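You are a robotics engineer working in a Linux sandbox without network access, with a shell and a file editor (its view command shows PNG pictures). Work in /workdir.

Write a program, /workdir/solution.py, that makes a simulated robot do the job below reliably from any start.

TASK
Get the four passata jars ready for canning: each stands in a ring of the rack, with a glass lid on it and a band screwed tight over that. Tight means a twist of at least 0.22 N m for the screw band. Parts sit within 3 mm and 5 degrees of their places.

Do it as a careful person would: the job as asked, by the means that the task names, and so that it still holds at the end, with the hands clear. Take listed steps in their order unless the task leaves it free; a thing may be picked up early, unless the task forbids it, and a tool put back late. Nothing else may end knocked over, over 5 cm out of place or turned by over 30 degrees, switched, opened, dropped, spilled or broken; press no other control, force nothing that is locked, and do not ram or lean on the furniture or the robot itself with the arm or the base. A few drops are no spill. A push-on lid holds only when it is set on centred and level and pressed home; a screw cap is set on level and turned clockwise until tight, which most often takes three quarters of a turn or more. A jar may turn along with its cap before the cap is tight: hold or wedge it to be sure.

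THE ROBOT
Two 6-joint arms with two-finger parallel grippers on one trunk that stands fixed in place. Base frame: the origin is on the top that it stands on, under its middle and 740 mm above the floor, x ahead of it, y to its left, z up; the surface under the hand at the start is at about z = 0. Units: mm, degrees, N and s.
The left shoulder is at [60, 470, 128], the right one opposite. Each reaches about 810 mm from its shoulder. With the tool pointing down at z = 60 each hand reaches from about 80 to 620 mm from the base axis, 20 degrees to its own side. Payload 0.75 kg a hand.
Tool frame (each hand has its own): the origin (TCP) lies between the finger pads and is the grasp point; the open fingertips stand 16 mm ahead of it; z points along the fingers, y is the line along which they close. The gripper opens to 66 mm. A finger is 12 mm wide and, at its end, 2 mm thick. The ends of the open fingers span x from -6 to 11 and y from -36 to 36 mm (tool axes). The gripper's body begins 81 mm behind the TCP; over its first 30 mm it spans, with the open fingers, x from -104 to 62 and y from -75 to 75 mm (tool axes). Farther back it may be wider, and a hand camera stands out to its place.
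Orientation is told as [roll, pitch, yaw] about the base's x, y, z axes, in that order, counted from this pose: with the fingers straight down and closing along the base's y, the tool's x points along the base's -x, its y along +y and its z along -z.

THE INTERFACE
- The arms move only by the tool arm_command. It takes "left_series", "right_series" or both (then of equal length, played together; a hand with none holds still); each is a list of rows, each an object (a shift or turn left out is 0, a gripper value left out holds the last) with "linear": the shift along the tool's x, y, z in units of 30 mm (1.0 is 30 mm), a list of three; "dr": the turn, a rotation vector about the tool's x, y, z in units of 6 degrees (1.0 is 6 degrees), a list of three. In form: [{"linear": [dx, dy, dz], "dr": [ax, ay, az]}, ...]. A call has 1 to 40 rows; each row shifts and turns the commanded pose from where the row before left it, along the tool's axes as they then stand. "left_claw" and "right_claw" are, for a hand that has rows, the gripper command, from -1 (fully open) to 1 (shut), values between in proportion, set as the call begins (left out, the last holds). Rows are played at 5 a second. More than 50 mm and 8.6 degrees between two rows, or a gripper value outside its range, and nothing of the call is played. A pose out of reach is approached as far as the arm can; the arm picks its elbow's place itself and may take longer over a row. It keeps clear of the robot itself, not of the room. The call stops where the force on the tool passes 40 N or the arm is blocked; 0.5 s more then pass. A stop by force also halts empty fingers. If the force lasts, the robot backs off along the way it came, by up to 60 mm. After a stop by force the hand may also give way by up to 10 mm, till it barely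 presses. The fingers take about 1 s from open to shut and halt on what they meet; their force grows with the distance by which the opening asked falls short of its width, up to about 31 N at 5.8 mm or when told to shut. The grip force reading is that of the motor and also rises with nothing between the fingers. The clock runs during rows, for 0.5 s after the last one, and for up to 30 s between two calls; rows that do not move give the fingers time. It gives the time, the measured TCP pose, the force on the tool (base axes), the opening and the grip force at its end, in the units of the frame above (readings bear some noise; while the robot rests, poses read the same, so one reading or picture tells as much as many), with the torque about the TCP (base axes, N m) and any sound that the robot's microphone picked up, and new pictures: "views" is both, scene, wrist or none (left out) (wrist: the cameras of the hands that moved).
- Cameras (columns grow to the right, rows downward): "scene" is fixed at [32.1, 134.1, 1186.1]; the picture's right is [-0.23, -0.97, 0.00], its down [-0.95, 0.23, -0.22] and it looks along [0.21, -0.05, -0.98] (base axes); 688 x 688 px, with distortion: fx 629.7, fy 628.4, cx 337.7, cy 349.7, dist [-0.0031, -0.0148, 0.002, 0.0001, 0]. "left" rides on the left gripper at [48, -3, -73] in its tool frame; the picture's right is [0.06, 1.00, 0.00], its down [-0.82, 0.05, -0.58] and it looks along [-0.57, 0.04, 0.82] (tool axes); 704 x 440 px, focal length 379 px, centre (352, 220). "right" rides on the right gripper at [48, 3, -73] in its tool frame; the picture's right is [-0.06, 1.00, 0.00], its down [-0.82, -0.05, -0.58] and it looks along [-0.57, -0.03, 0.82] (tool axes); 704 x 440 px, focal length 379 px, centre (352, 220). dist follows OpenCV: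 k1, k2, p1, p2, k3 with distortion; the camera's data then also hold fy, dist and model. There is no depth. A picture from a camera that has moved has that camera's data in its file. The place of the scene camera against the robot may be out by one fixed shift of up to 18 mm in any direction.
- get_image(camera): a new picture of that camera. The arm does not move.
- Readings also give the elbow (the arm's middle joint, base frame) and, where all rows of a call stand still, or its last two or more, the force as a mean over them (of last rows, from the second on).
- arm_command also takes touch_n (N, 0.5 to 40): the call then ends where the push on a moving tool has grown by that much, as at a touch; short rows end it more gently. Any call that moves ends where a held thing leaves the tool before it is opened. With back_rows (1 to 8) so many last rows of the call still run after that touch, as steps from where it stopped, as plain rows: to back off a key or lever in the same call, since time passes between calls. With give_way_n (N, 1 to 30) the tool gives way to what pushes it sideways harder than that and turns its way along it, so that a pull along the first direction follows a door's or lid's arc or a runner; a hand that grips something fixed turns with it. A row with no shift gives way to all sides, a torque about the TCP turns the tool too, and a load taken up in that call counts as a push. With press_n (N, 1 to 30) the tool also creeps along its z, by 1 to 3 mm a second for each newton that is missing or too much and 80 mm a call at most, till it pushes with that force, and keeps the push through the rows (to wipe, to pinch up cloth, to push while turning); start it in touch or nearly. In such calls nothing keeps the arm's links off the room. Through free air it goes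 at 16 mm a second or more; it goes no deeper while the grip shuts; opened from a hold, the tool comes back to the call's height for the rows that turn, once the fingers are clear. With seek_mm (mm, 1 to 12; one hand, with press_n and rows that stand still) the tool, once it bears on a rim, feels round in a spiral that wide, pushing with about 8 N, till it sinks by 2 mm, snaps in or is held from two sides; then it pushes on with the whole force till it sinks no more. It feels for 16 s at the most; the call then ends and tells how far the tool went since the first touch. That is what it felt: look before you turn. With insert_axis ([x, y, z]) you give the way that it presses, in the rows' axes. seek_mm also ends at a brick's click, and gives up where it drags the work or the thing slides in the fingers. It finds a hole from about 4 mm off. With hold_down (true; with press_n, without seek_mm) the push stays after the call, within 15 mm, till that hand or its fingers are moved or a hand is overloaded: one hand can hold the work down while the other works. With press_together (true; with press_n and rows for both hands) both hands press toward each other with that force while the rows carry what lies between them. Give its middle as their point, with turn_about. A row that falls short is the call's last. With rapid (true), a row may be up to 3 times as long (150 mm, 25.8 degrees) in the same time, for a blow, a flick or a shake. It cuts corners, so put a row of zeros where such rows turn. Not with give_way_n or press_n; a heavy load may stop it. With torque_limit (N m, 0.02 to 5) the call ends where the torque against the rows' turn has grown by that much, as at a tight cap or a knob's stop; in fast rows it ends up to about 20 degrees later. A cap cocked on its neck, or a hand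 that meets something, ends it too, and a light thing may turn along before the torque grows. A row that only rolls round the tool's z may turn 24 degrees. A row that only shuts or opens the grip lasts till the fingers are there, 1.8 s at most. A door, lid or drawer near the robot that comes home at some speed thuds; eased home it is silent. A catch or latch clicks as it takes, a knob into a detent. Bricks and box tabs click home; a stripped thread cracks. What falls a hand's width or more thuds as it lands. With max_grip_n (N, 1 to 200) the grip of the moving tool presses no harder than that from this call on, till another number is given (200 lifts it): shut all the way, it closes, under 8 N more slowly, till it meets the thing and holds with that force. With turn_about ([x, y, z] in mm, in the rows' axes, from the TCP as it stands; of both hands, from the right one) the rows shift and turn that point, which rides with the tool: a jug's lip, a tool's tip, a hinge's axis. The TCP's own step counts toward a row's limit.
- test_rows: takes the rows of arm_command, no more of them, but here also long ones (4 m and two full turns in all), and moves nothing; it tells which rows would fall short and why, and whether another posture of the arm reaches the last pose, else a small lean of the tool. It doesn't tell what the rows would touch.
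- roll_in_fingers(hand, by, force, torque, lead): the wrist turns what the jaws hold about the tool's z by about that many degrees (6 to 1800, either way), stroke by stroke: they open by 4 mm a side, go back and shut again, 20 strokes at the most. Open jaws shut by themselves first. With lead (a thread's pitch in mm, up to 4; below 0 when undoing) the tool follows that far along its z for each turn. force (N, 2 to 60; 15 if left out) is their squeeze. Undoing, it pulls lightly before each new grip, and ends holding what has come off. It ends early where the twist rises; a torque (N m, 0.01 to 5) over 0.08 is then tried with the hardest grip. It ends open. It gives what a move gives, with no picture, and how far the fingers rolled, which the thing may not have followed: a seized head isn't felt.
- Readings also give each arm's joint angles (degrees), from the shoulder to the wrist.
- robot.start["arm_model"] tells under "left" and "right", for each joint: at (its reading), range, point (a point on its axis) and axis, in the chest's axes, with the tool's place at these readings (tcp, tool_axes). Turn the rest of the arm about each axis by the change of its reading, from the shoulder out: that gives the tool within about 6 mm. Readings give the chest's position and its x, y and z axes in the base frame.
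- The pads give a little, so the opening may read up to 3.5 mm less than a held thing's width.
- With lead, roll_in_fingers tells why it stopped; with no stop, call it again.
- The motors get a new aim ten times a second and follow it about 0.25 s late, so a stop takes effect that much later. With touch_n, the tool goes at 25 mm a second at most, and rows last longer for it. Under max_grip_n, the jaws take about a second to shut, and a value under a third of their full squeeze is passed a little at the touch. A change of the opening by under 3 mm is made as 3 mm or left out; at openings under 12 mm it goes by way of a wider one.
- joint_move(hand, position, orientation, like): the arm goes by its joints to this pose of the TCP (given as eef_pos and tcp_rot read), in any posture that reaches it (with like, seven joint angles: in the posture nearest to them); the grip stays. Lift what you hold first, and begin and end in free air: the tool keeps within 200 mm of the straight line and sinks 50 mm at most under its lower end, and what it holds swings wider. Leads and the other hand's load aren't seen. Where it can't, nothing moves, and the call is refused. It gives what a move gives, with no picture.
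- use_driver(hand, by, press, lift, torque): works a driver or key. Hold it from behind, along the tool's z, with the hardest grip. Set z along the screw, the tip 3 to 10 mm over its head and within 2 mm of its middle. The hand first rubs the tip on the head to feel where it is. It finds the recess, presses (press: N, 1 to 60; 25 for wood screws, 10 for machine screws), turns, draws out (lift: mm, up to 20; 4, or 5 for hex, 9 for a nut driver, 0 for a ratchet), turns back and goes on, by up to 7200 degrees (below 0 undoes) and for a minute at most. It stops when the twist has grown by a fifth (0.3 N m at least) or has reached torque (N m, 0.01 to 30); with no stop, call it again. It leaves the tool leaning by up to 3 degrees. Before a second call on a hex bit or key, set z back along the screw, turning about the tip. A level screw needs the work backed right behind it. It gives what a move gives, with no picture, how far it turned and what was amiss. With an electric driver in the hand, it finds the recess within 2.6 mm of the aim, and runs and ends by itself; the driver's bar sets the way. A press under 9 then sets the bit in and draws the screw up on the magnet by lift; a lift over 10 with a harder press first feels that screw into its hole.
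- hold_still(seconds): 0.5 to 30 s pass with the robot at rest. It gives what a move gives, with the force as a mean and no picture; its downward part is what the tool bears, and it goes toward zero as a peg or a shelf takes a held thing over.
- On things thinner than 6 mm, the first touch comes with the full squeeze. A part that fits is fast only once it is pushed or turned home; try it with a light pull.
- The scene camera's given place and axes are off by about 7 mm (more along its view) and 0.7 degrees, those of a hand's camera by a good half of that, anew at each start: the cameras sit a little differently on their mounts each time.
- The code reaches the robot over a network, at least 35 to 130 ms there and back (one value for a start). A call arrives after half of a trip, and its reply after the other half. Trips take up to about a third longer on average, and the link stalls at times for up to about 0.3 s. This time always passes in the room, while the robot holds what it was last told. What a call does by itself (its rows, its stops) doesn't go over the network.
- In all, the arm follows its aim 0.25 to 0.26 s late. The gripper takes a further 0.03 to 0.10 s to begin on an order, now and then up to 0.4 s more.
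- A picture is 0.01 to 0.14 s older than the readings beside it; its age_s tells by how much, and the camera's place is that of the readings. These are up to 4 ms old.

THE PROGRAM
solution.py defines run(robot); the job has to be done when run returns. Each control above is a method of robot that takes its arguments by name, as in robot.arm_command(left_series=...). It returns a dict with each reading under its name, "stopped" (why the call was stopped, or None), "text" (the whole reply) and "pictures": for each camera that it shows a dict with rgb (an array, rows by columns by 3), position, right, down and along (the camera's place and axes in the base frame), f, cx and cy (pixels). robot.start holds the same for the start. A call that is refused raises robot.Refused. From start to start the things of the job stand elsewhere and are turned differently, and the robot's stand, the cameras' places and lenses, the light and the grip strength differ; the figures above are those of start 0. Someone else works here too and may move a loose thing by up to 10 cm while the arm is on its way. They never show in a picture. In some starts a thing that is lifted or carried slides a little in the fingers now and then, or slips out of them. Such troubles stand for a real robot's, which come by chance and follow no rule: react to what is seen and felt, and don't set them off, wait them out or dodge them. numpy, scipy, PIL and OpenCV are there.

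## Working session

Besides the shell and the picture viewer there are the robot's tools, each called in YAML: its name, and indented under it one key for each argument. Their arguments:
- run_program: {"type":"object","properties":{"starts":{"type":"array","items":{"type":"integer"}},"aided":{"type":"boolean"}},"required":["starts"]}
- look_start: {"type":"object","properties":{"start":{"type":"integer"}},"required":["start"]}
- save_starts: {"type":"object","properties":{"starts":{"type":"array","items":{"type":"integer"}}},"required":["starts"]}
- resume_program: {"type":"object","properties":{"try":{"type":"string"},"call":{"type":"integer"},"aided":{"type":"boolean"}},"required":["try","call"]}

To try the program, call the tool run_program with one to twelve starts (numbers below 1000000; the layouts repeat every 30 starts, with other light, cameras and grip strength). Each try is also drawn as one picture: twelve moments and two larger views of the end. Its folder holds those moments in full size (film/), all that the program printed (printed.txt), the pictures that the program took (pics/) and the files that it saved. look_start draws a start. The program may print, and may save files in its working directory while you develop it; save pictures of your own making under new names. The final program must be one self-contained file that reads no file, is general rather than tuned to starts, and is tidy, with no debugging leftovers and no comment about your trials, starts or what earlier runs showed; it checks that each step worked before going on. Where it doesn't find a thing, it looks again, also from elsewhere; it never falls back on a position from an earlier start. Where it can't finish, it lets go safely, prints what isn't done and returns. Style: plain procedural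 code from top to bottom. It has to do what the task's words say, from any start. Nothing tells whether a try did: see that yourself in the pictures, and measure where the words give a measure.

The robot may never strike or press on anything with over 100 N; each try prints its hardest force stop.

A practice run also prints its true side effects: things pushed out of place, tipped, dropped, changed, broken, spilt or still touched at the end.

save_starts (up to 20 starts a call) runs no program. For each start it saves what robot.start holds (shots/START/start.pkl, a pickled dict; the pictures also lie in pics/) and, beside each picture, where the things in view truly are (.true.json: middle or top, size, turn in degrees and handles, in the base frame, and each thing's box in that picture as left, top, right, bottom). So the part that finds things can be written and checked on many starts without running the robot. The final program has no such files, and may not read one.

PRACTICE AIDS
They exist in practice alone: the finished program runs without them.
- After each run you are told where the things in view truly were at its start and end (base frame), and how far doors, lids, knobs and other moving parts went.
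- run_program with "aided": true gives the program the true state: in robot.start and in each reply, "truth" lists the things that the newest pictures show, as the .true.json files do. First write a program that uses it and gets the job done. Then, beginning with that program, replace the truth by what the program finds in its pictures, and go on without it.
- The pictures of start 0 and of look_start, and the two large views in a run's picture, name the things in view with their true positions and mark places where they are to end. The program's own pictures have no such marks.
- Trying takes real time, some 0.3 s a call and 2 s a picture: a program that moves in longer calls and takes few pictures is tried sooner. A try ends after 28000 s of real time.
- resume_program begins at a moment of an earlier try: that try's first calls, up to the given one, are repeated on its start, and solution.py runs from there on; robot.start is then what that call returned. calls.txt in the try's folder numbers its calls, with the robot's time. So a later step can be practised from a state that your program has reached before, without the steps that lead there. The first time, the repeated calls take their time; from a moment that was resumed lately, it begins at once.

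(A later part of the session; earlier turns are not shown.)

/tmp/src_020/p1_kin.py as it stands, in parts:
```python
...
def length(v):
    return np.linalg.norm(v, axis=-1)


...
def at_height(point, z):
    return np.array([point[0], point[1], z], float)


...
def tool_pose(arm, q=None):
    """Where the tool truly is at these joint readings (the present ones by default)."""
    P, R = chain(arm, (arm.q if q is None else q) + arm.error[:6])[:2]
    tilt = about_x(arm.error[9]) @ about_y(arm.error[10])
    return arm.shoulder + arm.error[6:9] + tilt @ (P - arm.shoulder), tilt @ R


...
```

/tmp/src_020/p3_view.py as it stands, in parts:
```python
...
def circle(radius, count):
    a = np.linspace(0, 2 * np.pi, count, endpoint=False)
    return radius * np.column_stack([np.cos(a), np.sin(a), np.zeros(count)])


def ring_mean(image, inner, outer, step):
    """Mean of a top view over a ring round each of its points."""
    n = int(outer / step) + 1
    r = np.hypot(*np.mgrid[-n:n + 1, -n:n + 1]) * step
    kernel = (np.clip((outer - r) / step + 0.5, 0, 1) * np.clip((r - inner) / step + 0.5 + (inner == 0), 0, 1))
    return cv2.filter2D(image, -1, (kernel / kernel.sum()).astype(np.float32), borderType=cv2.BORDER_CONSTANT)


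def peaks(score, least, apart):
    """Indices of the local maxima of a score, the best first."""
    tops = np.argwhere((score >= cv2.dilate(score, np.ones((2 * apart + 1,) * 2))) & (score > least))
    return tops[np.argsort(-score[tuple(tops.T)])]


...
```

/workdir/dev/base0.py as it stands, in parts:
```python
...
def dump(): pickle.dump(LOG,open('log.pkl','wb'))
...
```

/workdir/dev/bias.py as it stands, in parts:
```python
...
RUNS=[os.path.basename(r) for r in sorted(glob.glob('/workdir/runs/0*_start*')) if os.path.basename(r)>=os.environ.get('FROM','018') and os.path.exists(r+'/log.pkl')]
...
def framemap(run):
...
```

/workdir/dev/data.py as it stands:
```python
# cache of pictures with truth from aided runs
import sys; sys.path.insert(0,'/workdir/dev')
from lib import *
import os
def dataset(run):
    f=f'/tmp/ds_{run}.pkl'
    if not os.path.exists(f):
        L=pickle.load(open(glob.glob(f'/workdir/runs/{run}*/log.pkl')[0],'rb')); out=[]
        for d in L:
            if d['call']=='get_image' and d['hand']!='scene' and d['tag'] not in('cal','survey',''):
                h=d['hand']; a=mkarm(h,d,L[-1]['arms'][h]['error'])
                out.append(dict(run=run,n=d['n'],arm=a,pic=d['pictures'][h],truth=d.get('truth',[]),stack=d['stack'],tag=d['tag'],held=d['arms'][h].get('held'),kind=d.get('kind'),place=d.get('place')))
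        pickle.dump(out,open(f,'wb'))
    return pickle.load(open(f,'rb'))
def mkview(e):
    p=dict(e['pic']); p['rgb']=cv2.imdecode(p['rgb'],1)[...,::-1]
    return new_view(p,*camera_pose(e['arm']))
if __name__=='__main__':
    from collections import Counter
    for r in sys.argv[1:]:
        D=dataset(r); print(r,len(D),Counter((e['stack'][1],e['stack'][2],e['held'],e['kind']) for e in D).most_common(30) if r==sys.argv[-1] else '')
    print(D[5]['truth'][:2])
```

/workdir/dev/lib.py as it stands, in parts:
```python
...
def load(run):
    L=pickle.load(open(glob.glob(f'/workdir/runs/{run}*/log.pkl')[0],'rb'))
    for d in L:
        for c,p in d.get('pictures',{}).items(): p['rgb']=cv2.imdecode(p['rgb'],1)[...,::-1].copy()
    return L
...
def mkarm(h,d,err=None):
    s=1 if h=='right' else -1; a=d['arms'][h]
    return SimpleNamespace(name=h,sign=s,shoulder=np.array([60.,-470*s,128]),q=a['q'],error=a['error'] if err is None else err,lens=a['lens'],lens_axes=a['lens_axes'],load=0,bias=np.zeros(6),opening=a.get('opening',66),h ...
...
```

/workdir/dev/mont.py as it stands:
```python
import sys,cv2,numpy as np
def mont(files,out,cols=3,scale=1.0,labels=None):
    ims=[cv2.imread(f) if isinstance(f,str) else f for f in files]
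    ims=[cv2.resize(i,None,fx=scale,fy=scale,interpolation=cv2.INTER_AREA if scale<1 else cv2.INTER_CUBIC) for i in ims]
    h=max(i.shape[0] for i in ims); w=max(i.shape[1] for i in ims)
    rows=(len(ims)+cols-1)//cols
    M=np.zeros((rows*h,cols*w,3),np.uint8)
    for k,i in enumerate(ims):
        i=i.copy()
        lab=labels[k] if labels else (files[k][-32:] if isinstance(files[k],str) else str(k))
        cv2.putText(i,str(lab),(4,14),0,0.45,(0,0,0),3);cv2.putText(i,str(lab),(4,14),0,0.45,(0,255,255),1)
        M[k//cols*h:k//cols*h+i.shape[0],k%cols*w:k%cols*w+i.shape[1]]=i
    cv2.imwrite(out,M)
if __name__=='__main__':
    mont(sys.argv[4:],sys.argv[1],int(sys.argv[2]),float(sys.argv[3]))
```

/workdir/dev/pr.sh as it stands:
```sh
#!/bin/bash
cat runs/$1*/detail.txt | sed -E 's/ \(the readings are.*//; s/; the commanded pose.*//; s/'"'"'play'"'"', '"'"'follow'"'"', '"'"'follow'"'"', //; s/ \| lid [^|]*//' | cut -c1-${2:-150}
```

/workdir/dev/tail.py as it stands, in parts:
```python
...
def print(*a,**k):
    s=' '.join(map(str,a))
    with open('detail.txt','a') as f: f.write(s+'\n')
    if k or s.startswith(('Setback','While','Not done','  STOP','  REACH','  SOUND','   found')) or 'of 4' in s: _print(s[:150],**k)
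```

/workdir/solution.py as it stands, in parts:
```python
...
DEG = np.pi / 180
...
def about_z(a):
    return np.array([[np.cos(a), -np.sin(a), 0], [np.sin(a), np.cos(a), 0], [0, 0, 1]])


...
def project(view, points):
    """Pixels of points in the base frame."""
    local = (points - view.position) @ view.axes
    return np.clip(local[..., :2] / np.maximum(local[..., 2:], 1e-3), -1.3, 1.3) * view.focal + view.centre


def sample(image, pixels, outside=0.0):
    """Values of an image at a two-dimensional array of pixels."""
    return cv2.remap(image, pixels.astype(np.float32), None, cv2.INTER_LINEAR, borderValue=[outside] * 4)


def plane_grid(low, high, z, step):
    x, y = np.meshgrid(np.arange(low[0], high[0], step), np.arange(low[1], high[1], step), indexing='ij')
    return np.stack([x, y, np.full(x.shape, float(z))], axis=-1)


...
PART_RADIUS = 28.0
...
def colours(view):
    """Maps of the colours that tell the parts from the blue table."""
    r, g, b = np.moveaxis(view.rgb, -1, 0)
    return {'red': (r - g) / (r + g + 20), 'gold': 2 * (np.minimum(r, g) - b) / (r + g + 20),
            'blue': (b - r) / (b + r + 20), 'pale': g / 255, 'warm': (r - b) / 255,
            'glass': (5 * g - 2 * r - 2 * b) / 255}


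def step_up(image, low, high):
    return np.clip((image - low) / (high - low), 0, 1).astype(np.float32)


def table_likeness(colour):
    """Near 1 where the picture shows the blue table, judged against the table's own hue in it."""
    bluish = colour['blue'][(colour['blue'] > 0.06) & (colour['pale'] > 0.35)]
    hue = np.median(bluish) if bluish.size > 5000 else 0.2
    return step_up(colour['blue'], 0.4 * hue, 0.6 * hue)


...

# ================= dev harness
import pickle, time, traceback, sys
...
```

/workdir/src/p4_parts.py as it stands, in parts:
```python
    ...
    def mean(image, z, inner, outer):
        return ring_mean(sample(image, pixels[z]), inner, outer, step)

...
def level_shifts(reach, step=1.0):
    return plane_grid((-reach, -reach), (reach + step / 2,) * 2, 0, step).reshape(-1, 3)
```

View /tmp/m.png

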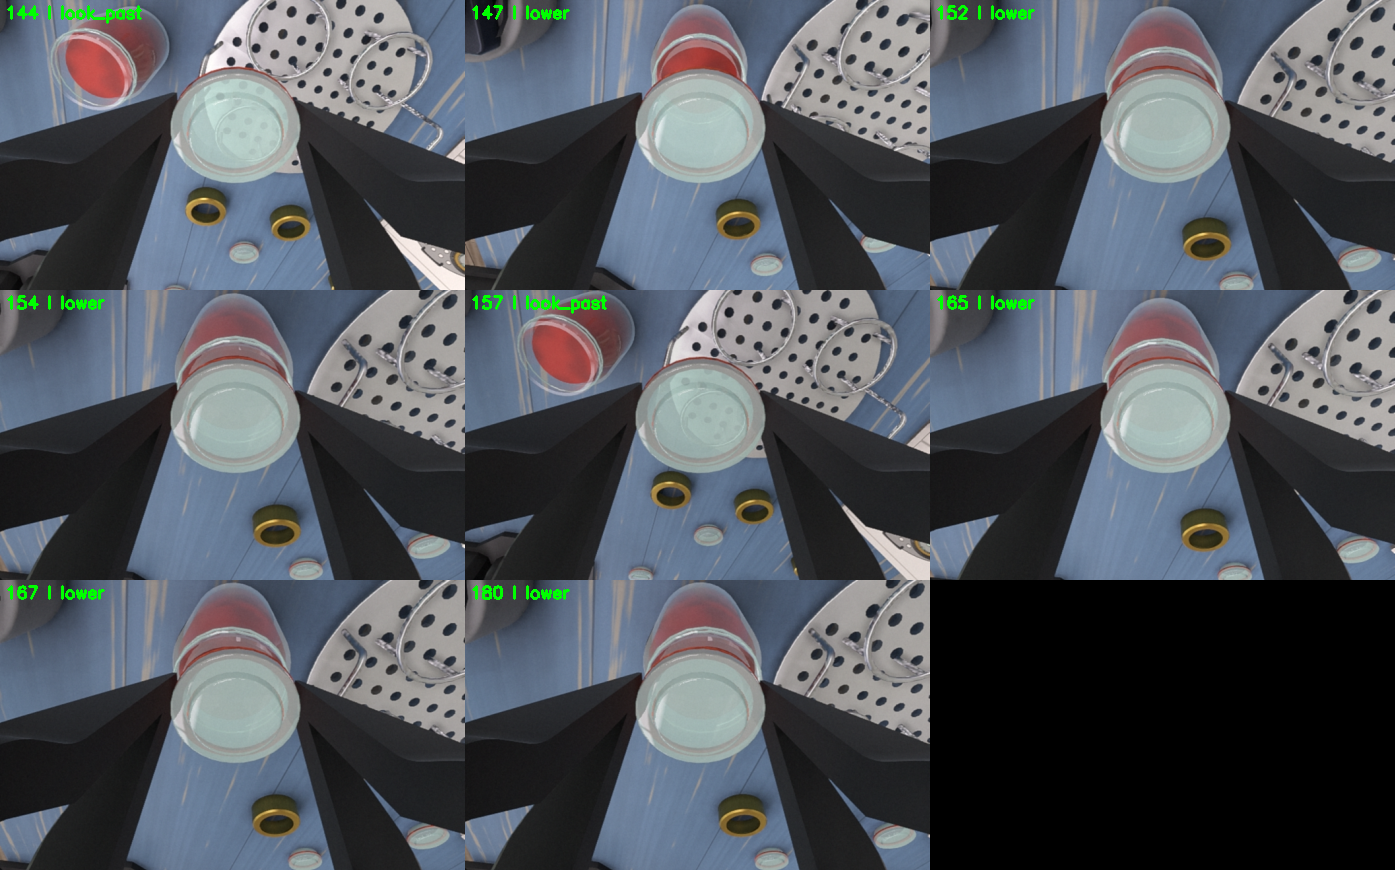

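```bash
cd /workdir; python3 dev/show.py 021_start47 c 133 145 | cut -c1-130; python3 - <<'E'
import pickle
L=pickle.load(open('/workdir/runs/021_start47/log.pkl','rb'))
for n in range(133,145):
    d=L[n]
    if d.get('place') is not None: print(n,d['place'])
E
cat dev/bias.py
```

```text
133 l  travel go_to approach [ 90.2 -97.9  67.8] miss[-2.4 -1.9  1.8] F[0.0, -0.3, -0.1] g65.5
134 l PIC look_at approach put_on [ 90.2 -97.9  67.8]  
135 l  step_to grip put_on [  92.  -105.2   40.7] miss[-1.6 -1.5  4.7] F[0.2, -3.0, 1.1] g65.5
136 l PIC look_at grip put_on [  92.  -105.2   40.7]  
137 l  step_to settle grip [  93.1 -103.4   23.6] miss[-0.6  1.1  2.8] F[-0.4, 4.9, 0.1] g65.5
138 l  step_to settle grip [  94.1 -105.6   21.9] miss[ 0.4 -1.1  1.1] F[-0.2, 1.2, -0.8] g65.5
139 l  step_to settle grip [  93.5 -105.    18.3] miss[-0.2 -0.5 -2.5] F[0.0, -4.0, -0.5] g65.5
140 l  step_to settle grip [  93.9 -102.8   16.3] miss[ 0.2  1.7 -4.5] F[0.1, -0.1, -0.3] g65.5
141 l  set_fingers grip put_on [  93.9 -102.8   16.3]  F[-0.7, 3.0, 1.3] g44.1
142 l  lift put_on [  94.7 -102.6   37.4] miss[ 0.4 -0.6 -5.4] F[0.7, -5.9, -1.1] g44.1
143 l  travel go_to look_past [242.4  18.8 169.6] miss[ 0.   1.6 -2.4] F[-0.5, 2.2, -1.3] g44.1
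144 l PIC look_past lay_on put_on [242.4  18.8 169.6]  
134 [  93.5940376  -103.67598788   16.00401626]
136 [  93.65067982 -103.53657203   15.86282219]
144 [160.84058117  -5.99005254  95.21761829]
import sys; sys.path.insert(0,'/workdir/dev')
from data import *
RUNS=[os.path.basename(r) for r in sorted(glob.glob('/workdir/runs/0*_start*')) if os.path.basename(r)>=os.environ.get('FROM','018') and os.path.exists(r+'/log.pkl')]
def kind_of(t): return 'rack' if 'rack' in t['name'] else 'band' if 'band' in t['name'] else 'lid' if 'lid' in t['name'] else 'jar' if 'jar' in t['name'] else None
def tops(T): return [(kind_of(t),np.array([*t['centre'][:2],t['foot_top_z'][1]],float),t['tilt']) for t in T if kind_of(t) in HEIGHTS]
def framemap(run):
    f=f'/tmp/fm_{run}.pkl'
    if os.path.exists(f): return pickle.load(open(f,'rb'))
    A,B=[],[]
    for e in dataset(run):
        if e['stack'][1]=='look_at' and e['place'] is not None:
            c=[t for t in tops(e['truth']) if t[0]==e['kind'] and length(t[1]-e['place'])<14 and t[2]<2]
            if c:
                fit=fit_part(mkview(e),e['kind'],e['place'],level_shifts(4))
                if fit.share>.8: A.append(c[0][1]); B.append(fit.top)
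    A,B=np.array(A),np.array(B); R,t,th=rigid(A[:,:2],B[:,:2]); pickle.dump((R,t),open(f,'wb')); return R,t
def cases():
    """(category, entry, kind, true top in my frame, tilt)"""
    out=[]
    for run in RUNS:
        if not any(e['truth'] for e in dataset(run)): continue
        R,t=framemap(run)
        for e in dataset(run):
            T=[(k,np.r_[R@p[:2]+t,p[2]],tl) for k,p,tl in tops(e['truth'])]; P,Rt=tool_pose(e['arm']); s=e['stack']
            if e['held']:
                c=[x for x in T if x[0]==e['held'] and length(x[1]-P)<22]
                if c: out.append(('held '+e['held']+(' onjar' if e['held']=='band' and e['tag'] not in('lidded','placed','band','lid') and any(x[0]=='jar' and length((x[1]-c[0][1]))<14 for x in T) else '')+' '+s[1],e,*c[0]))
            if e['place'] is not None:
                c=[x for x in T if x[0]==e['kind'] and length(x[1]-e['place'])<16]
                if c: out.append(('%s %s %s'%(e['kind'],'high' if c[0][1][2]>60 else 'low',s[1] if s[1]!='look_at' else s[2]),e,*c[0]))
    return out
def resid(v,top,fit):
    toward=at_height(v.position-top,0); toward/=length(toward); d=fit.top-top
    return [d@toward,d@np.cross(UP,toward),d[2],fit.axis@toward/DEG,fit.axis@np.cross(UP,toward)/DEG,fit.share]
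def report(res):
    for c in sorted(res):
        r=np.array(res[c]); print('%-30s n%3d'%(c,len(r)),'med',np.median(r,0).round(2),'sd',(1.48*np.median(abs(r-np.median(r,0)),0))[:5].round(2),'minshare %.2f'%r[:,5].min())
def held_fit(v,k,top,axis,R):
    slides=plane_grid((-5,-4),(5.5,12.5),0,1).reshape(-1,3)[:,[0,2,1]]
    return fit_part(v,k,top,slides@R.T,axis,np.outer(np.arange(-32,33,4)*DEG,R[:,1]))
if __name__=='__main__':
    res={}; rng=np.random.default_rng(0); t0=time.time(); n=0
    for c,e,k,top,tl in cases():
        if 'views_of' in c: continue
        v=mkview(e); P,R=tool_pose(e['arm']); n+=1
        if c.startswith('held'):
            g=top-R@[rng.uniform(-2,2),0,rng.uniform(-1,7)*(rng.random()<.5)]; g=g-R[:,1]*((g-P)@R[:,1]); ax=R@((R.T@UP)*[1,0,1]); ax=turn_matrix(R[:,1]*rng.normal()*5*DEG)@ax/length(ax)
            fit=held_fit(v,k,g,ax,R)
        else: fit=fit_part(v,k,top+[*rng.uniform(-15,15,2),rng.uniform(-2,2)],level_shifts(24))
        r=resid(v,top,fit)
        if length(np.array(r[:3]))>2.8 or abs(length(np.array(r[3:5]))-tl)>2.5 or r[5]<.7: print('  ',c,e['run'],e['n'],'tilt',tl,np.round(r,1))
        if tl<=2: res.setdefault(c,[]).append(r)
    report(res); print((time.time()-t0)/n)
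```

```bash
cd /workdir; cat > /tmp/st.py <<'E'
import sys; sys.path.insert(0,'/workdir/dev')
from lib import *
import os
for f in sorted(glob.glob('/workdir/runs/02*/log.pkl'))+sorted(glob.glob('/workdir/runs/019*/log.pkl')):
    L=pickle.load(open(f,'rb')); seqs={'left':[],'right':[]}; cur=None
    for d in L:
        if 'goal' in d and 'settle' in d['stack'] and 'grip' in d['stack']:
            A=mkarm(d['hand'],d); P,R=tool_pose(A,d['q']); m=R.T@(P-tool_pose(A,d['goal'])[0])
            if cur is None: cur=[]; seqs[d['hand']].append(cur)
            cur.append(m)
        else: cur=None
    for h,S in seqs.items():
        if not S: continue
        first=np.array([length(s[0]) for s in S]); last=np.array([length(s[-1]) for s in S]); best=np.array([min(length(x) for x in s) for s in S])
        print(f.split('/')[-2],h[0],len(S),'steps %.1f'%np.mean([len(s) for s in S]),'first med %.1f max %.1f'%(np.median(first),first.max()),'last med %.1f max %.1f'%(np.median(last),last.max()),'n>1.5',(last>1.5).sum(),'bestmax %.1f'%best.max(),[np.round(length(np.array(s)),1).tolist() for s in S if length(s[-1])>1.8][:3])
E
python3 /tmp/st.py; cat dev/settle.py | head -40
```

```text
020_start15 l 7 steps 1.6 first med 1.0 max 1.7 last med 1.0 max 1.8 n>1.5 1 bestmax 1.7 []
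020_start15 r 25 steps 1.8 first med 1.1 max 3.4 last med 0.9 max 1.2 n>1.5 0 bestmax 1.2 []
020_start19 l 10 steps 3.4 first med 1.8 max 2.4 last med 1.0 max 3.6 n>1.5 3 bestmax 1.9 [[2.3, 1.9, 2.9, 2.1], [1.5, 1.4, 1.9, 1.8], [1.9, 1.3, 2.3, 3.6]]
020_start19 r 11 steps 2.4 first med 1.4 max 3.1 last med 0.8 max 1.6 n>1.5 1 bestmax 1.4 []
020_start24 l 24 steps 2.2 first med 1.6 max 4.0 last med 0.9 max 1.1 n>1.5 0 bestmax 1.1 []
020_start24 r 15 steps 2.2 first med 1.5 max 3.4 last med 1.0 max 3.1 n>1.5 1 bestmax 1.4 [[1.6, 1.4, 1.5, 3.1]]
021_start37 l 13 steps 2.5 first med 1.6 max 2.0 last med 0.9 max 1.3 n>1.5 0 bestmax 1.3 []
021_start37 r 19 steps 2.2 first med 1.6 max 2.4 last med 0.9 max 1.4 n>1.5 0 bestmax 1.4 []
021_start42 l 14 steps 2.4 first med 1.4 max 3.2 last med 0.9 max 3.2 n>1.5 4 bestmax 1.8 [[2.3, 2.7, 1.3, 1.9], [1.9, 3.3, 1.8, 3.2], [3.0, 1.5, 3.5, 1.9]]
021_start42 r 18 steps 2.1 first med 1.4 max 2.6 last med 0.7 max 1.2 n>1.5 0 bestmax 1.2 []
021_start45 l 5 steps 2.6 first med 1.9 max 3.5 last med 0.6 max 0.7 n>1.5 0 bestmax 0.7 []
021_start45 r 28 steps 1.8 first med 1.1 max 3.7 last med 0.9 max 1.2 n>1.5 0 bestmax 1.2 []
021_start47 l 8 steps 2.1 first med 1.3 max 3.1 last med 1.0 max 4.8 n>1.5 2 bestmax 1.6 [[3.1, 1.6, 2.6, 4.8], [1.9, 1.3, 1.9, 2.1]]
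021_start47 r 25 steps 2.3 first med 1.5 max 2.3 last med 0.9 max 2.7 n>1.5 3 bestmax 1.9 [[1.9, 2.7, 2.4, 2.5], [1.3, 1.8, 2.7, 2.7]]
021_start49 l 10 steps 2.1 first med 1.4 max 3.4 last med 1.0 max 2.4 n>1.5 1 bestmax 1.3 [[2.4, 1.3, 2.1, 2.4]]
021_start49 r 22 steps 2.4 first med 1.9 max 3.5 last med 1.0 max 2.9 n>1.5 3 bestmax 1.7 [[2.2, 1.8, 1.7, 2.9], [3.2, 1.5, 2.5, 2.8], [2.9, 1.7, 1.2, 1.9]]
021_start50 l 8 steps 1.9 first med 1.1 max 2.0 last med 0.8 max 1.2 n>1.5 0 bestmax 1.2 []
021_start50 r 18 steps 1.9 first med 1.5 max 4.0 last med 0.8 max 1.1 n>1.5 0 bestmax 1.1 []
019_start9 l 23 steps 2.7 first med 1.8 max 3.2 last med 1.0 max 2.4 n>1.5 4 bestmax 1.6 [[2.6, 1.3, 1.4, 2.4]]
019_start9 r 13 steps 2.2 first med 1.3 max 3.1 last med 1.0 max 1.8 n>1.5 1 bestmax 1.8 [[3.1, 5.5, 6.7, 1.8]]
import sys; sys.path.insert(0,'/workdir/dev')
from lib import *
L=pickle.load(open(glob.glob(f'/workdir/runs/{sys.argv[1]}*/log.pkl')[0],'rb'))
for d in L:
    if 'goal' in d and ('lower' in d['stack'] or (len(sys.argv)>2 and 'settle' in d['stack'])):
        h=d['hand']; a=mkarm(h,d)
        e=tool_pose(a,d['q'])[0]-tool_pose(a,d['goal'])[0]
        print(d['n'],h[0],'S' if 'settle' in d['stack'] else ' ',d['tag'][:6],'dq',(d['dq']/DEG).round(2),'res',((d['q']-d['goal'])/DEG).round(2),'bias',(d['arms'][h]['bias']/DEG).round(2)[:5],'e',e.round(1))
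```

```bash
cd /workdir; dev/pr.sh 021_start50 200 | tail -22; python3 dev/show.py 021_start50 c 704 760 | cut -c1-130; python3 - <<'E'
import pickle
L=pickle.load(open('/workdir/runs/021_start50/log.pkl','rb'))
for d in L[700:]:
    if d.get('stopped'): print(d['n'],d['text'])
E
grep -n "refus" -i runs/021_start50/calls.txt | head -3 | cut -c1-400
```

```text
   measure 719 lid loose [181.9, -443.5, 16.9] ([0.0, -0.0], 0.65)
   measure 721 lid loose [181.8, -443.3, 16.6] ([-0.2, -0.0], 0.72)
   take r lid lean -16 gap 44.5
   hold 726 lid [0.3, -0.1, 0.7] 14.6
Setback: the right arm cannot reach [145. -44. 164.]
   hold unsure 730 lid
   hold 734 lid [-3.1, -0.1, -0.6] -35.7
  REACH t 1592.2 call 736 ['follow', 'move', 'step_to', 'lower', 'g'] ["hed as far as the arm can: row 2 (row 2: the arm would meet the robot's body; short by 4.0 mm and 0.0 degrees)"]
While clearing the hands: the right arm was stopped: a pose was out of reach
While clearing the hands: it found no way there; nothing moved
While clearing the hands: it found no way there; nothing moved
While clearing the hands: it found no way there; nothing moved
While clearing the hands: it found no way there; nothing moved
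While clearing the hands: it found no way there; nothing moved
While clearing the hands: it found no way there; nothing moved
While clearing the hands: it found no way there; nothing moved
While clearing the hands: it found no way there; nothing moved
While clearing the hands: it found no way there; nothing moved
While clearing the hands: it found no way there; nothing moved
While clearing the hands: it found no way there; nothing moved
3 of 4 jars stand closed in the rack.
Not done: a jar has no lid
704 l  lower put_on_table bring_to_station [144.3 -50.3 156.9] miss[-1.1  1.3  0.6] F[1.2, -3.0, -1.9] g45.6
705 l  step_to lower put_on_table [146.1 -49.3 135.3] miss[ 0.8  2.3 -2.1] F[-0.5, 0.6, -3.8] g45.6
706 l PIC lower put_on_table bring_to_station [146.1 -49.3 135.3]  
707 l  step_to lower put_on_table [145.  -51.2 131.2] miss[-0.3  0.3  0.7] F[0.1, 0.7, -3.7] g45.6
708 l  step_to lower put_on_table [144.7 -50.8 124.4] miss[-0.6  0.6  0.9] F[0.3, -0.9, -3.4] g45.6
709 l  step_to lower put_on_table [145.1 -52.5 120.1] miss[-0.2 -1.   3.6] F[-0.2, 0.5, -2.8] g45.6
710 l  lower put_on_table bring_to_station [144.2 -52.5 103.4] miss[-1.1 -1.1  1.9] F[0.4, -0.6, -3.2] g45.6
711 l PIC lower put_on_table bring_to_station [144.2 -52.5 103.4]  
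712 l  lower put_on_table bring_to_station [144.4 -52.9  92.6] miss[-0.9 -1.4  6.1] F[-1.2, -1.4, 5.2] g45.6
713 l PIC lower put_on_table bring_to_station [144.4 -52.9  92.6]  
714 l  let_go put_on_table bring_to_station [144.4 -52.9  92.6] miss[ 0. -0. -0.] F[0.5, -1.4, -1.3] g45.6
715 l  set_fingers let_go put_on_table [144.4 -52.9  92.6]  F[0.0, -1.1, -0.4] g65.9
716 l  let_go put_on_table bring_to_station [144.5 -53.  121.9] miss[ 0.1 -0.7 -0.7] F[-1.0, -0.5, -0.4] g65.9
717 l  travel park approach [283.4 529.7 282.7] miss[1.2 0.1 2.7] F[-0.2, 0.8, 0.0] g65.9
718 r  travel go_to approach [ 191.1 -441.7   65.2] miss[ 0.2  0.6 -0.5] F[-0.5, -0.5, 0.1] g65.5
719 r PIC look_at approach put_on [ 191.1 -441.7   65.2]  
720 r  step_to grip put_on [ 187.8 -441.7   35.8] miss[ 0.5  0.7 -0.3] F[0.7, -0.7, -0.9] g65.5
721 r PIC look_at grip put_on [ 187.8 -441.7   35.8]  
722 r  step_to settle grip [ 185.6 -442.2   22.4] miss[-0.6  0.2 -0.6] F[0.2, -0.1, -1.4] g65.5
723 r  set_fingers grip put_on [ 185.6 -442.2   22.4]  F[0.3, 0.0, 0.5] g44.5
724 r  lift put_on [ 188.4 -442.2   48. ] miss[ 1.6 -0.1  0.1] F[0.1, -1.3, -5.1] g44.5
725 r  travel go_to look_past [230.9 -58.9 176.4] miss[ 1.3 -0.9  4.8] F[0.1, -1.1, -1.0] g44.5
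726 r PIC look_past lay_on put_on [230.9 -58.9 176.4]  
727 l  set_fingers empty_hand recover [283.4 529.7 282.7]  F[-0.2, 0.2, -0.4] g65.9
728 r  set_fingers empty_hand recover [230.9 -58.9 176.4]  F[0.2, -0.4, -1.5] g44.5
729 r  travel go_to look_past [ 191.9 -353.4   78.3] miss[-0.1  0.7  0.3] F[-0.1, 0.8, -1.1] g44.5
730 r PIC look_past put_on_table put_back [ 191.9 -353.4   78.3]  
731 r  travel go_to put_on_table [ 190.9 -442.3   89.9] miss[ 1.9 -0.6  0.8] F[4.0, -0.9, 4.9] g44.1
732 r  lower put_on_table put_back [ 190.1 -442.5   86.6] miss[ 1.1 -0.9  1.5] F[2.0, -1.1, 3.9] g44.1
733 r  step_to lower put_on_table [ 190.4 -441.4   66.3] miss[1.4 0.2 0.2] F[0.2, -0.7, -1.3] g44.1
734 r PIC lower put_on_table put_back [ 190.4 -441.4   66.3]  
735 r  step_to lower put_on_table [ 185.4 -442.2   63.8] miss[3.8 1.  2.3] F[3.3, -1.1, 1.7] g44.1
736 r  step_to lower put_on_table [ 185.2 -442.5   61.9] miss[3.6 0.7 7.3] F[4.1, -2.0, 2.1] g44.1
737 l  set_fingers empty_hand recover [283.8 529.6 282.4]  F[-0.4, 0.3, 0.4] g65.9
738 r  set_fingers empty_hand recover [ 185.2 -442.5   61.9]  F[4.3, -0.3, 1.5] g44.1
739 l  set_fingers empty_hand recover [283.9 529.6 282.3]  F[-0.1, -0.3, 0.5] g65.9
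740 r  set_fingers empty_hand recover [ 185.2 -442.5   61.9]  F[4.3, -0.6, 0.0] g44.1
741 l  set_fingers empty_hand recover [283.9 529.6 282.3]  F[0.2, 0.7, -0.2] g65.9
742 r  set_fingers empty_hand recover [ 185.2 -442.5   61.9]  F[4.7, 0.1, 0.4] g44.1
743 l  set_fingers empty_hand recover [284.2 529.8 282.3]  F[-0.1, -0.4, 0.9] g65.9
744 l  set_fingers empty_hand recover [284.2 529.8 282.3]  F[0.2, -0.2, -0.9] g65.9
745 l  set_fingers empty_hand recover [284.2 529.8 282.3]  F[-0.7, 0.1, 0.6] g65.9
746 r  set_fingers empty_hand recover [ 185.2 -442.5   61.9]  F[4.3, -0.9, -0.7] g44.1
747 l  set_fingers empty_hand recover [284.2 529.8 282.3]  F[0.0, -0.6, 0.9] g65.9
748 r  set_fingers empty_hand recover [ 185.2 -442.5   61.8]  F[5.5, 0.2, 0.8] g44.1
749 l  set_fingers empty_hand recover [284.2 529.8 282.3]  F[-1.0, 0.6, -0.5] g65.9
750 r  set_fingers empty_hand recover [ 185.2 -442.5   61.8]  F[4.4, -0.5, 0.4] g44.1
751 l  set_fingers empty_hand recover [284.2 529.8 282.3]  F[-0.6, -0.3, 0.6] g65.9
752 r  set_fingers empty_hand recover [ 185.2 -442.5   61.8]  F[4.8, -0.6, 0.6] g44.1
753 l  set_fingers empty_hand recover [284.1 529.8 282.2]  F[0.5, -0.5, -0.9] g65.9
754 l  set_fingers empty_hand recover [284.2 529.8 282.2]  F[0.0, 0.1, 0.1] g65.9
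```

```bash
cd /workdir; python3 dev/show.py 021_start50 719 721 726 730 734 713; python3 - <<'E'
import pickle
L=pickle.load(open('/workdir/runs/021_start50/log.pkl','rb'))
for n in (719,721,726,730,734):
    d=L[n]; print(n,d.get('htop'),d.get('haxis'),[ (t['name'][-3:],t['centre'],t['tilt']) for t in d.get('truth',[]) if 'lid' in t['name'] and t['centre'][2]!=96 and t['centre'][2]!=102], d['arms']['right']['q']/3.14159*180)
print(L[736]['text'][-700:])
E
```

```text
719 None None [('lid', [185.0, -441.0, 8.0], 0)] [ 12.88704903 -21.92856624 146.81470605   0.23841439  70.12810161
   0.68956844]
721 None None [('lid', [185.0, -441.0, 8.0], 0)] [ 13.06177952 -17.37713146 150.38740168   0.35587904  62.17611219
   0.82929057]
726 [ 3.63111034 -0.08066731  8.19496662] [ 0.52658068  0.         -0.85012516] [('lid', [231.0, -60.0, 161.0], 25)] [ 68.97843843  29.07819402  59.25630324  -2.8008819  105.64400974
  -9.94762166]
730 [ 3.63111034 -0.08066731  8.19496662] [ 0.52658068  0.         -0.85012516] [('lid', [186.0, -352.0, 65.0], 9)] [ 31.29005038  -4.67177881 132.29054021   9.6875911   81.68502131
  15.00221694]
734 [ 0.50173485 -0.17058043  7.56783922] [-0.09648288 -0.         -0.99533464] [('lid', [184.0, -440.0, 54.0], 37)] [ 13.13034172  -9.28972973 140.20218356   0.18460468  79.28864625
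   1.01451046]
rce: 0.0
left_joint angles: [-13.2, -23.8, 0.0, 103.1, -4.0, 100.8, 5.4]
left_elbow: [-5.0, 455.0, 427.1]
right_eef_pos: [188.3, -439.3, 61.4]
right_tcp_rot: [-0.2, -4.6, 12.4]
right_contact_force: [4.1, -2.0, 2.1]
right_ft_torque: [0.02, 0.02, 0.03]
right_finger_gap: 44.1
right_finger_force: 31.3
right_joint angles: [14.0, -41.3, 0.0, 157.4, -0.4, 59.4, 1.7]
right_elbow: [-89.1, -507.1, 393.2]
right hand out of reach, approached as far as the arm can: row 2 (row 2: the arm would meet the robot's body; short by 4.0 mm and 0.0 degrees)
right joints allow a turn about the tool's z of: [10.0, 0.0]
chest position: [-0.0, 0.0, 127.9]
chest axes: [[1.0, 0.0, 0.0], [0.0, 1.0, 0.0], [0.0, 0.0, 1.0]]
```

View /tmp/m.png

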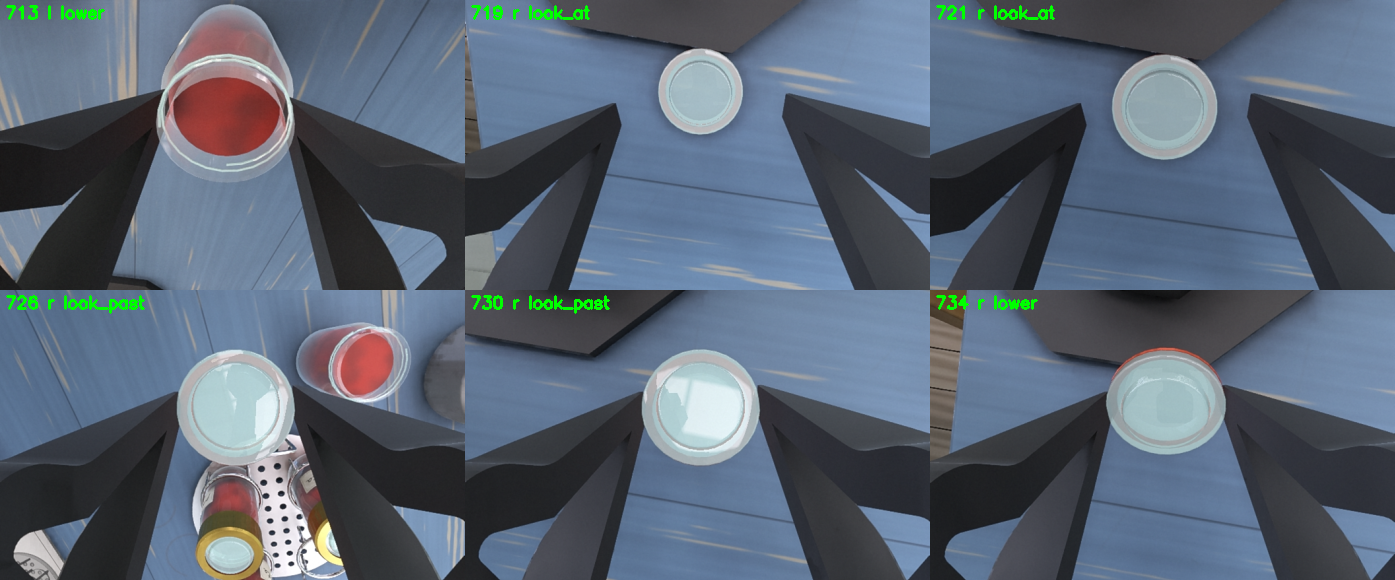

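```bash
cd /workdir; cp -r src /tmp/src_021; cat > dev/replay.py <<'E'
# replays a logged run offline up to a call and pickles the program's state
import sys,glob,pickle,cv2,os
from types import SimpleNamespace
run,stop=sys.argv[1],int(sys.argv[2])
folder=glob.glob(f'/workdir/runs/{run}*')[0]
L=pickle.load(open(folder+'/log.pkl','rb'))
G={}; exec(open(folder+'/solution.py').read().split('# ================= dev harness')[0],G)
def reply(n):
    d=dict(L[n]); d['pictures']={c:dict(p,rgb=cv2.imdecode(p['rgb'],1)[...,::-1].copy()) for c,p in d['pictures'].items()}; return d
class Done(BaseException): pass
class Fake:
    Refused=type('Refused',(Exception,),{})
    def __init__(s): s.start=reply(0); s.n=0
    def __getattr__(s,name):
        def call(**kw):
            s.n+=1
            if s.n>stop:
                f=sys._getframe()
                while f.f_code.co_name!='run': f=f.f_back
                arms=f.f_locals['arms']
                for a in arms: a.robot=None
                pickle.dump((arms,f.f_locals['table']),open(f'/workdir/dev/state_{run}_{stop}.pkl','wb')); raise Done
            assert L[s.n]['call']==name,(s.n,name,L[s.n]['call'])
            return reply(s.n)
        return call
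try: G['run'](Fake())
except Done: print('saved')
E
(time python3 dev/replay.py 021_start45 352) 2>&1 | tail -5 &
cat > /tmp/ly.py <<'E'
import sys; sys.path.insert(0,'/workdir/dev')
from bias import *
def find_lying(views, low, high, step=2.0):
    grid = plane_grid(low, high, PART_RADIUS, step)
    seen = np.zeros((*grid.shape[:2], 4), np.float32)
    for view in views:
        colour = colours(view)
        maps = [step_up(colour['gold'], 0.15, 0.35), step_up(colour['red'], 0.15, 0.35), table_likeness(colour),
                step_up(view.rgb.max(axis=2), 50, 80)]
        steep = ((view.position[2] - PART_RADIUS) / length(grid - view.position)) ** 4
        seen += steep[..., None] * sample(np.dstack(maps) * maps[3][..., None], project(view, grid))
    gold, red, table = np.moveaxis(seen[..., :3] / (seen[..., 3:] + 0.05), -1, 0)
    around = plane_grid((-60, -60), (60 + step / 2,) * 2, 0, step)
    best=[]
    for yaw in np.arange(0, 360, 5) * DEG:
        along, aside, _ = np.moveaxis(around @ about_z(yaw), -1, 0)
        def mean(image, first, last, inner, outer):
            kernel = step_up(np.minimum(np.minimum(along - first, last - along), np.minimum(abs(aside) - inner, outer - abs(aside))), -step, step)
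            return cv2.filter2D(image, -1, kernel / kernel.sum(), borderType=cv2.BORDER_CONSTANT)
        band = mean(gold - red, 31, 52, -9, 26)
        body = mean(red - gold, -47, 26, -9, 23)
        score = np.minimum(band, body) + band + body - mean(table, -47, 52, -9, 25) - mean(gold + red, -47, 52, 27, 35)
        i=np.unravel_index(score.argmax(), score.shape); best.append((score[i],*grid[i][:2],yaw/DEG,band[i],body[i]))
    return np.array(max(best))
for run in RUNS:
    D=dataset(run); groups=[]; 
    for e in D:
        if e['stack'][1]=='views_of' and e['stack'][2]=='find_again':
            if not groups or e['n']-groups[-1][-1]['n']>4: groups.append([])
            groups[-1].append(e)
    for g in groups:
        R,t=framemap(run); T=[x for e in g for x in e['truth'] if x['tilt']>60 and 'band' in x['name']]; J=[x for e in g for x in e['truth'] if x['tilt']>60 and 'jar' in x['name']]
        V=[mkview(e) for e in g]
        c=np.mean([v.position+v.axes[:,2]*(v.position[2]-80)/-v.axes[2,2] for v in V],0)[:2]
        t0=time.time(); r=find_lying(V,c-200,c+200); print(run,g[0]['n'],len(g),r,'3:',find_lying(V[:3],c-200,c+200)[:4],round(time.time()-t0,1))
        for j in {tuple(np.round(np.array(x['centre'])/9)):x for x in J}.values():
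            b=min(T,key=lambda x:length(np.array(x['centre'])-j['centre'])); a=R@(np.array(b['centre'])-j['centre'])[:2]; a/=length(a); m=R@j['centre'][:2]+t+4*a
            print('    true',m,np.arctan2(a[1],a[0])/DEG%360)
            for v in V: print('       single',find_lying([v],m-50-60,m+50+60,1.5),'slant %.0f'%(np.arctan2(length(v.position[:2]-m),v.position[2]-28)/DEG))
E
python3 /tmp/ly.py; wait
```

```text
AttributeError: 'NoneType' object has no attribute 'Refused'

real	0m36.921s
user	0m34.971s
sys	0m0.828s
019_start9 765 3 [  1.04 259.84 -53.42 285.     0.47   0.36] 3: [  1.04 259.84 -53.42 285.  ] 1.4
020_start15 265 3 [   0.11  282.73 -362.03  220.      0.43   -0.03] 3: [   0.11  282.73 -362.03  220.  ] 1.3
020_start15 333 3 [  0.24 337.74 117.61 325.     0.47  -0.03] 3: [  0.24 337.74 117.61 325.  ] 1.3
020_start15 389 5 [  0.31  97.21 -91.17  85.     0.23   0.25] 3: [  0.21 107.21 -87.17  65.  ] 1.4
020_start15 732 6 [   1.49  189.18 -270.59  280.      0.65    0.44] 3: [   1.29  187.18 -264.59  280.  ] 1.4
    true [ 190.27 -268.35] 279.351009329942
       single [   1.61  185.27 -255.35  280.      0.68    0.47] slant 32
       single [   1.96  188.27 -268.85  280.      0.84    0.64] slant 38
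       single [   0.95  192.77 -280.85  280.      0.49    0.23] slant 34
       single [   1.58  191.27 -273.35  280.      0.69    0.45] slant 14
       single [   1.86  191.27 -268.85  280.      0.82    0.52] slant 8
       single [   1.19  186.77 -273.35  280.      0.64    0.31] slant 37
020_start15 1082 5 [   1.38  187.85 -264.08  280.      0.52    0.44] 3: [   1.58  187.85 -262.08  280.  ] 1.7
    true [ 190.27 -268.35] 279.351009329942
       single [   2.04  188.27 -262.85  280.      0.86    0.6 ] slant 28
       single [   0.14  198.77 -255.35  300.     -0.      0.15] slant 39
       single [   0.73  194.27 -282.35  280.      0.35    0.2 ] slant 42
       single [   0.09  188.27 -267.35  285.      0.05    0.02] slant 18
       single [   1.12  191.27 -274.85  275.      0.43    0.4 ] slant 46
020_start15 1142 4 [   0.83  187.82 -258.99  280.      0.2     0.44] 3: [   0.93  187.82 -258.99  285.  ] 1.4
    true [ 190.27 -268.35] 279.351009329942
       single [   2.02  188.27 -262.85  280.      0.85    0.59] slant 28
       single [   0.14  198.77 -255.35  300.      0.      0.15] slant 39
       single [   0.73  195.77 -283.85  280.      0.38    0.18] slant 43
       single [   0.09  236.27 -270.35  225.      0.09    0.  ] slant 15
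020_start15 1178 5 [   1.29  188.17 -263.65  280.      0.47    0.42] 3: [   1.55  188.17 -263.65  280.  ] 1.4
    true [ 190.27 -268.35] 279.351009329942
       single [   2.03  188.27 -262.85  280.      0.85    0.6 ] slant 29
       single [   0.16  198.77 -255.35  300.      0.      0.18] slant 39
       single [   0.75  194.27 -280.85  280.      0.36    0.2 ] slant 42
       single [   0.04  186.77 -264.35  285.      0.01    0.03] slant 18
       single [   1.17  192.77 -276.35  280.      0.48    0.39] slant 46
020_start19 135 3 [  0.13 219.92 -10.76  75.    -0.02   0.47] 3: [  0.13 219.92 -10.76  75.  ] 1.4
020_start19 574 6 [  1.14 168.18 -29.54 205.     0.47   0.37] 3: [  0.99 162.18 -27.54 200.  ] 1.4
    true [166.38 -31.44] 206.67726435312275
       single [  0.85 156.88 -34.94 205.     0.41   0.24] slant 51
       single [  0.87 189.88 -18.44 135.     0.33   0.3 ] slant 54
       single [  1.   161.38 -28.94 195.     0.55   0.28] slant 47
       single [  1.32 173.38 -28.94 205.     0.45   0.43] slant 22
       single [  0.36 171.88 -25.94 200.     0.05   0.27] slant 44
       single [  0.3  168.88 -28.94 205.     0.01   0.29] slant 28
020_start19 599 6 [  1.09 162.87 -33.35 205.     0.52   0.34] 3: [  1.07 166.87 -29.35 200.  ] 1.3
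    true [166.38 -31.44] 206.67726435312275
       single [  0.94 158.38 -22.94 195.     0.56   0.26] slant 54
       single [  0.78 189.88 -21.44 135.     0.29   0.28] slant 55
       single [  0.7  173.38 -28.94 205.     0.13   0.43] slant 22
       single [  0.78 162.88 -27.44 205.     0.47   0.16] slant 39
       single [  0.71 155.38 -45.44 195.     0.68   0.02] slant 31
       single [  1.08 162.88 -31.94 200.     0.51   0.31] slant 39
020_start24 413 3 [  0.37 126.27  62.75 295.     0.47   0.13] 3: [  0.37 126.27  62.75 295.  ] 1.3
021_start37 136 3 [  0.5  116.23 133.08  85.    -0.     0.65] 3: [  0.5  116.23 133.08  85.  ] 1.3
021_start42 303 4 [  0.35 376.27 482.22 145.    -0.     0.41] 3: [  0.38 376.27 482.22 145.  ] 1.3
021_start45 360 6 [   1.4   110.69 -191.56  285.      0.57    0.44] 3: [   1.34  110.69 -183.56  285.  ] 1.3
    true [ 113.97 -193.85] 285.8940941873726
       single [   1.69  105.97 -180.85  290.      0.81    0.45] slant 36
       single [   1.75  111.97 -183.85  290.      0.71    0.55] slant 38
       single [   1.28  116.47 -204.85  285.      0.7     0.3 ] slant 30
       single [   1.72  114.97 -197.35  285.      0.8     0.46] slant 7
       single [   1.78  105.97 -188.35  285.      0.78    0.5 ] slant 23
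       single [   1.44  110.47 -197.35  285.      0.78    0.37] slant 33
021_start45 719 3 [   0.42  121.68 -196.67  295.      0.4     0.05] 3: [   0.42  121.68 -196.67  295.  ] 1.2
    true [ 113.98 -195.85] 285.8940941873726
       single [   0.53  107.48 -172.35  285.      0.17    0.19] slant 42
       single [   0.55  117.98 -188.85  285.      0.43    0.06] slant 30
       single [   1.3   114.98 -203.85  290.      0.67    0.33] slant 32
021_start45 1179 6 [   1.42  286.42 -204.63  190.      0.67    0.38] 3: [   1.51  288.42 -204.63  190.  ] 1.3
    true [ 284.   -206.64] 188.06644926653163
       single [   0.58  279.   -198.14  190.      0.19    0.2 ] slant 32
       single [   1.76  298.5  -204.14  190.      0.83    0.47] slant 39
       single [   1.67  288.   -204.14  190.      0.86    0.41] slant 15
       single [   1.33  280.5  -207.14  190.      0.57    0.39] slant 25
       single [   1.68  286.5  -204.14  190.      0.89    0.4 ] slant 15
       single [   1.38  276.   -208.64  190.      0.74    0.32] slant 24
    true [ 113.98 -195.85] 285.8940941873726
       single [   0.17  101.48 -176.85  280.      0.      0.18] slant 43
       single [   1.18  117.98 -203.85  285.      0.81    0.19] slant 21
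       single [   0.91  113.48 -187.35  285.      0.3     0.31] slant 24
       single [   1.27  113.48 -199.35  290.      0.71    0.33] slant 38
       single [   0.67  113.48 -190.35  285.      0.65    0.01] slant 24
       single [   1.31  113.48 -197.85  290.      0.79    0.31] slant 40
021_start47 228 3 [  0.28 341.54 201.41  65.    -0.     0.35] 3: [  0.28 341.54 201.41  65.  ] 1.2
```

```bash
cd /workdir; ls dev/state*; cat > /tmp/ly2.py <<'E'
import sys; sys.path.insert(0,'/workdir/dev')
from bias import *
def lying_scores(view, shares, tops, axis):
    """For each of these places of its top, how far a picture agrees that a closed jar lies along a level axis."""
    aside = np.cross(axis, tops.mean(axis=0) - view.position)
    aside /= length(aside)
    facing = np.cross(axis, aside)

    def mean(name, radius, depths, angles):
        rim = [radius * (np.cos(a) * facing + np.sin(a) * aside) for a in np.array(angles) * DEG]
        points = np.array([point - depth * axis for point in rim for depth in depths])
        return sample(shares[name], project(view, tops[:, None] + points)).mean(axis=1)

    band = mean('gold', 26, (2, 10, 19), (-65, -30, 0, 30, 65)) - mean('gold', 26, (23,), (-30, 0, 30)) \
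        - mean('gold', 29, (4, 16), (-90, 90))
    body = mean('red', 22, (35, 55, 80, 92), (-65, -30, 0, 30, 65)) - mean('red', 26, (35, 80, 92), (-90, 90))
    return (band + body) / 2 + np.minimum(band, body) - 2 * mean('table', 20, (10, 35, 55, 80), (-50, 0, 50))

def fit_lying(views, near):
    tops, axes = at_height(near, PART_RADIUS) + level_shifts(30, 2), circle(1, 72)
    scores = 0
    for view in views:
        colour = colours(view)
        shares = {name: step_up(colour[name], 0.15, 0.35) for name in ('gold', 'red')} | {'table': table_likeness(colour)}
        scores += np.array([lying_scores(view, shares, tops, axis) for axis in axes])
    i, j = np.unravel_index(scores.argmax(), scores.shape)
    return SimpleNamespace(top=tops[j], axis=axes[i], score=scores[i, j])

def gold_spots(views, low, high):
    grid = plane_grid(low, high, 40, 4)
    gold = sum(sample(step_up(colours(view)['gold'], 0.15, 0.35), project(view, grid)) for view in views)
    return [grid[tuple(i)] for i in peaks(ring_mean(gold, 0, 18, 4), 0.8, 8)]
if __name__=='__main__':
  for run in RUNS:
    D=dataset(run); groups=[]; 
    for e in D:
        if e['stack'][1]=='views_of' and e['stack'][2]=='find_again':
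            if not groups or e['n']-groups[-1][-1]['n']>4: groups.append([])
            groups[-1].append(e)
    for g in groups:
        if g[0]['n'] in (1082,1142,1178): continue
        R,t=framemap(run); T=[x for e in g for x in e['truth'] if x['tilt']>60 and 'band' in x['name']]; J=[x for e in g for x in e['truth'] if x['tilt']>60 and 'jar' in x['name']]
        V=[mkview(e) for e in g]
        c=np.mean([v.position+v.axes[:,2]*(v.position[2]-80)/-v.axes[2,2] for v in V],0)[:2]
        t0=time.time(); F=[fit_lying(V,s) for s in gold_spots(V,c-200,c+200)]; print(run,g[0]['n'],len(g),[(f.top[:2].round().tolist(),round(float(f.score),1)) for f in F],round(time.time()-t0,1))
        for j in {tuple(np.round(np.array(x['centre'])/20)):x for x in J}.values():
            b=min(T,key=lambda x:length(np.array(x['centre'])-j['centre'])); a=R@(np.array(b['centre'])-j['centre'])[:2]; a/=length(a); m=R@b['centre'][:2]+t+10.5*a
            def err(f): d=f.top[:2]-m; return '(%.0f %.0f %.0f s%.1f)'%(d@a,np.cross(a,d),np.arcsin(np.cross(a,f.axis[:2]))/DEG,f.score)
            print('    true',m,'all',err(min(F,key=lambda f:length(f.top[:2]-m))),'single',*[err(fit_lying([v],m+[7,-5])) for v in V])
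E
python3 -W ignore /tmp/ly2.py
```

```text
dev/state_021_start45_352.pkl
019_start9 765 3 [([282.0, 11.0], 0.3), ([252.0, -73.0], 0.8)] 1.2
020_start15 265 3 [([243.0, -176.0], -2.6), ([251.0, -372.0], -1.5)] 1.2
020_start15 333 3 [([342.0, 122.0], -0.1), ([366.0, -2.0], -0.3), ([266.0, -248.0], -1.5)] 1.8
020_start15 389 5 [([141.0, -31.0], 0.3), ([303.0, -19.0], -0.7), ([155.0, -89.0], -0.6)] 3.1
020_start15 732 6 [([199.0, -319.0], 5.9), ([355.0, 23.0], 0.1)] 2.5
    true [ 198.56 -318.72] all (-0 1 1 s5.9) single (-1 -1 1 s1.1) (-1 -1 1 s1.5) (-1 -1 1 s0.7) (-1 1 1 s1.1) (-0 3 1 s1.3) (1 1 1 s0.8)
020_start19 135 3 [] 0.0
020_start19 574 6 [([128.0, 118.0], -2.4), ([120.0, -54.0], 3.5)] 2.5
    true [120.61 -54.43] all (-0 -1 -2 s3.5) single (-3 5 8 s0.6) (-0 6 3 s0.9) (1 0 -2 s0.8) (-1 4 3 s0.8) (-0 1 -2 s0.4) (2 -11 -7 s0.3)
020_start19 599 6 [([119.0, -51.0], 3.3), ([99.0, 39.0], -1.4)] 2.7
    true [120.61 -54.43] all (0 -4 -2 s3.3) single (2 -7 -7 s0.6) (-0 6 3 s0.9) (-1 4 3 s0.5) (-4 3 8 s0.5) (-1 4 8 s0.3) (-1 4 3 s0.8)
020_start24 413 3 [([128.0, 41.0], 0.3), ([192.0, -57.0], 0.3)] 1.3
021_start37 136 3 [] 0.0
021_start42 303 4 [] 0.0
021_start45 360 6 [([125.0, -242.0], 5.9)] 1.3
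    true [ 127.98 -243.03] all (-2 -3 -1 s5.9) single (-2 -5 -1 s1.2) (-2 -3 -1 s1.3) (-1 -1 -1 s0.9) (-1 -1 -1 s1.4) (-3 -8 -1 s1.2) (0 -3 -1 s1.0)
021_start45 719 3 [([366.0, -9.0], -0.3), ([126.0, -241.0], 1.4), ([244.0, -139.0], -0.7)] 1.9
    true [ 127.99 -245.03] all (-5 -1 -1 s1.4) single (-6 -2 4 s0.5) (-2 10 -1 s0.3) (0 -3 -1 s0.9)
021_start45 1179 6 [([234.0, -211.0], 5.8), ([128.0, -245.0], 3.4), ([236.0, 29.0], 1.3), ([176.0, 9.0], 1.0), ([476.0, -113.0], 0.4), ([540.0, 47.0], 0.5), ([506.0, -93.0], 0.4)] 8.9
    true [ 233.6  -213.78] all (-1 -3 -3 s5.8) single (1 1 2 s0.5) (-1 -3 -3 s1.2) (-1 3 2 s1.2) (-1 -3 -3 s1.0) (-1 3 2 s1.2) (-1 3 2 s1.0)
    true [ 127.99 -245.03] all (-0 1 -1 s3.4) single (2 -4 -1 s0.2) (-1 1 -1 s0.8) (-1 -1 -1 s0.8) (-1 1 -1 s0.9) (1 1 9 s0.3) (-1 1 -1 s0.9)
021_start47 228 3 [] 0.0
```

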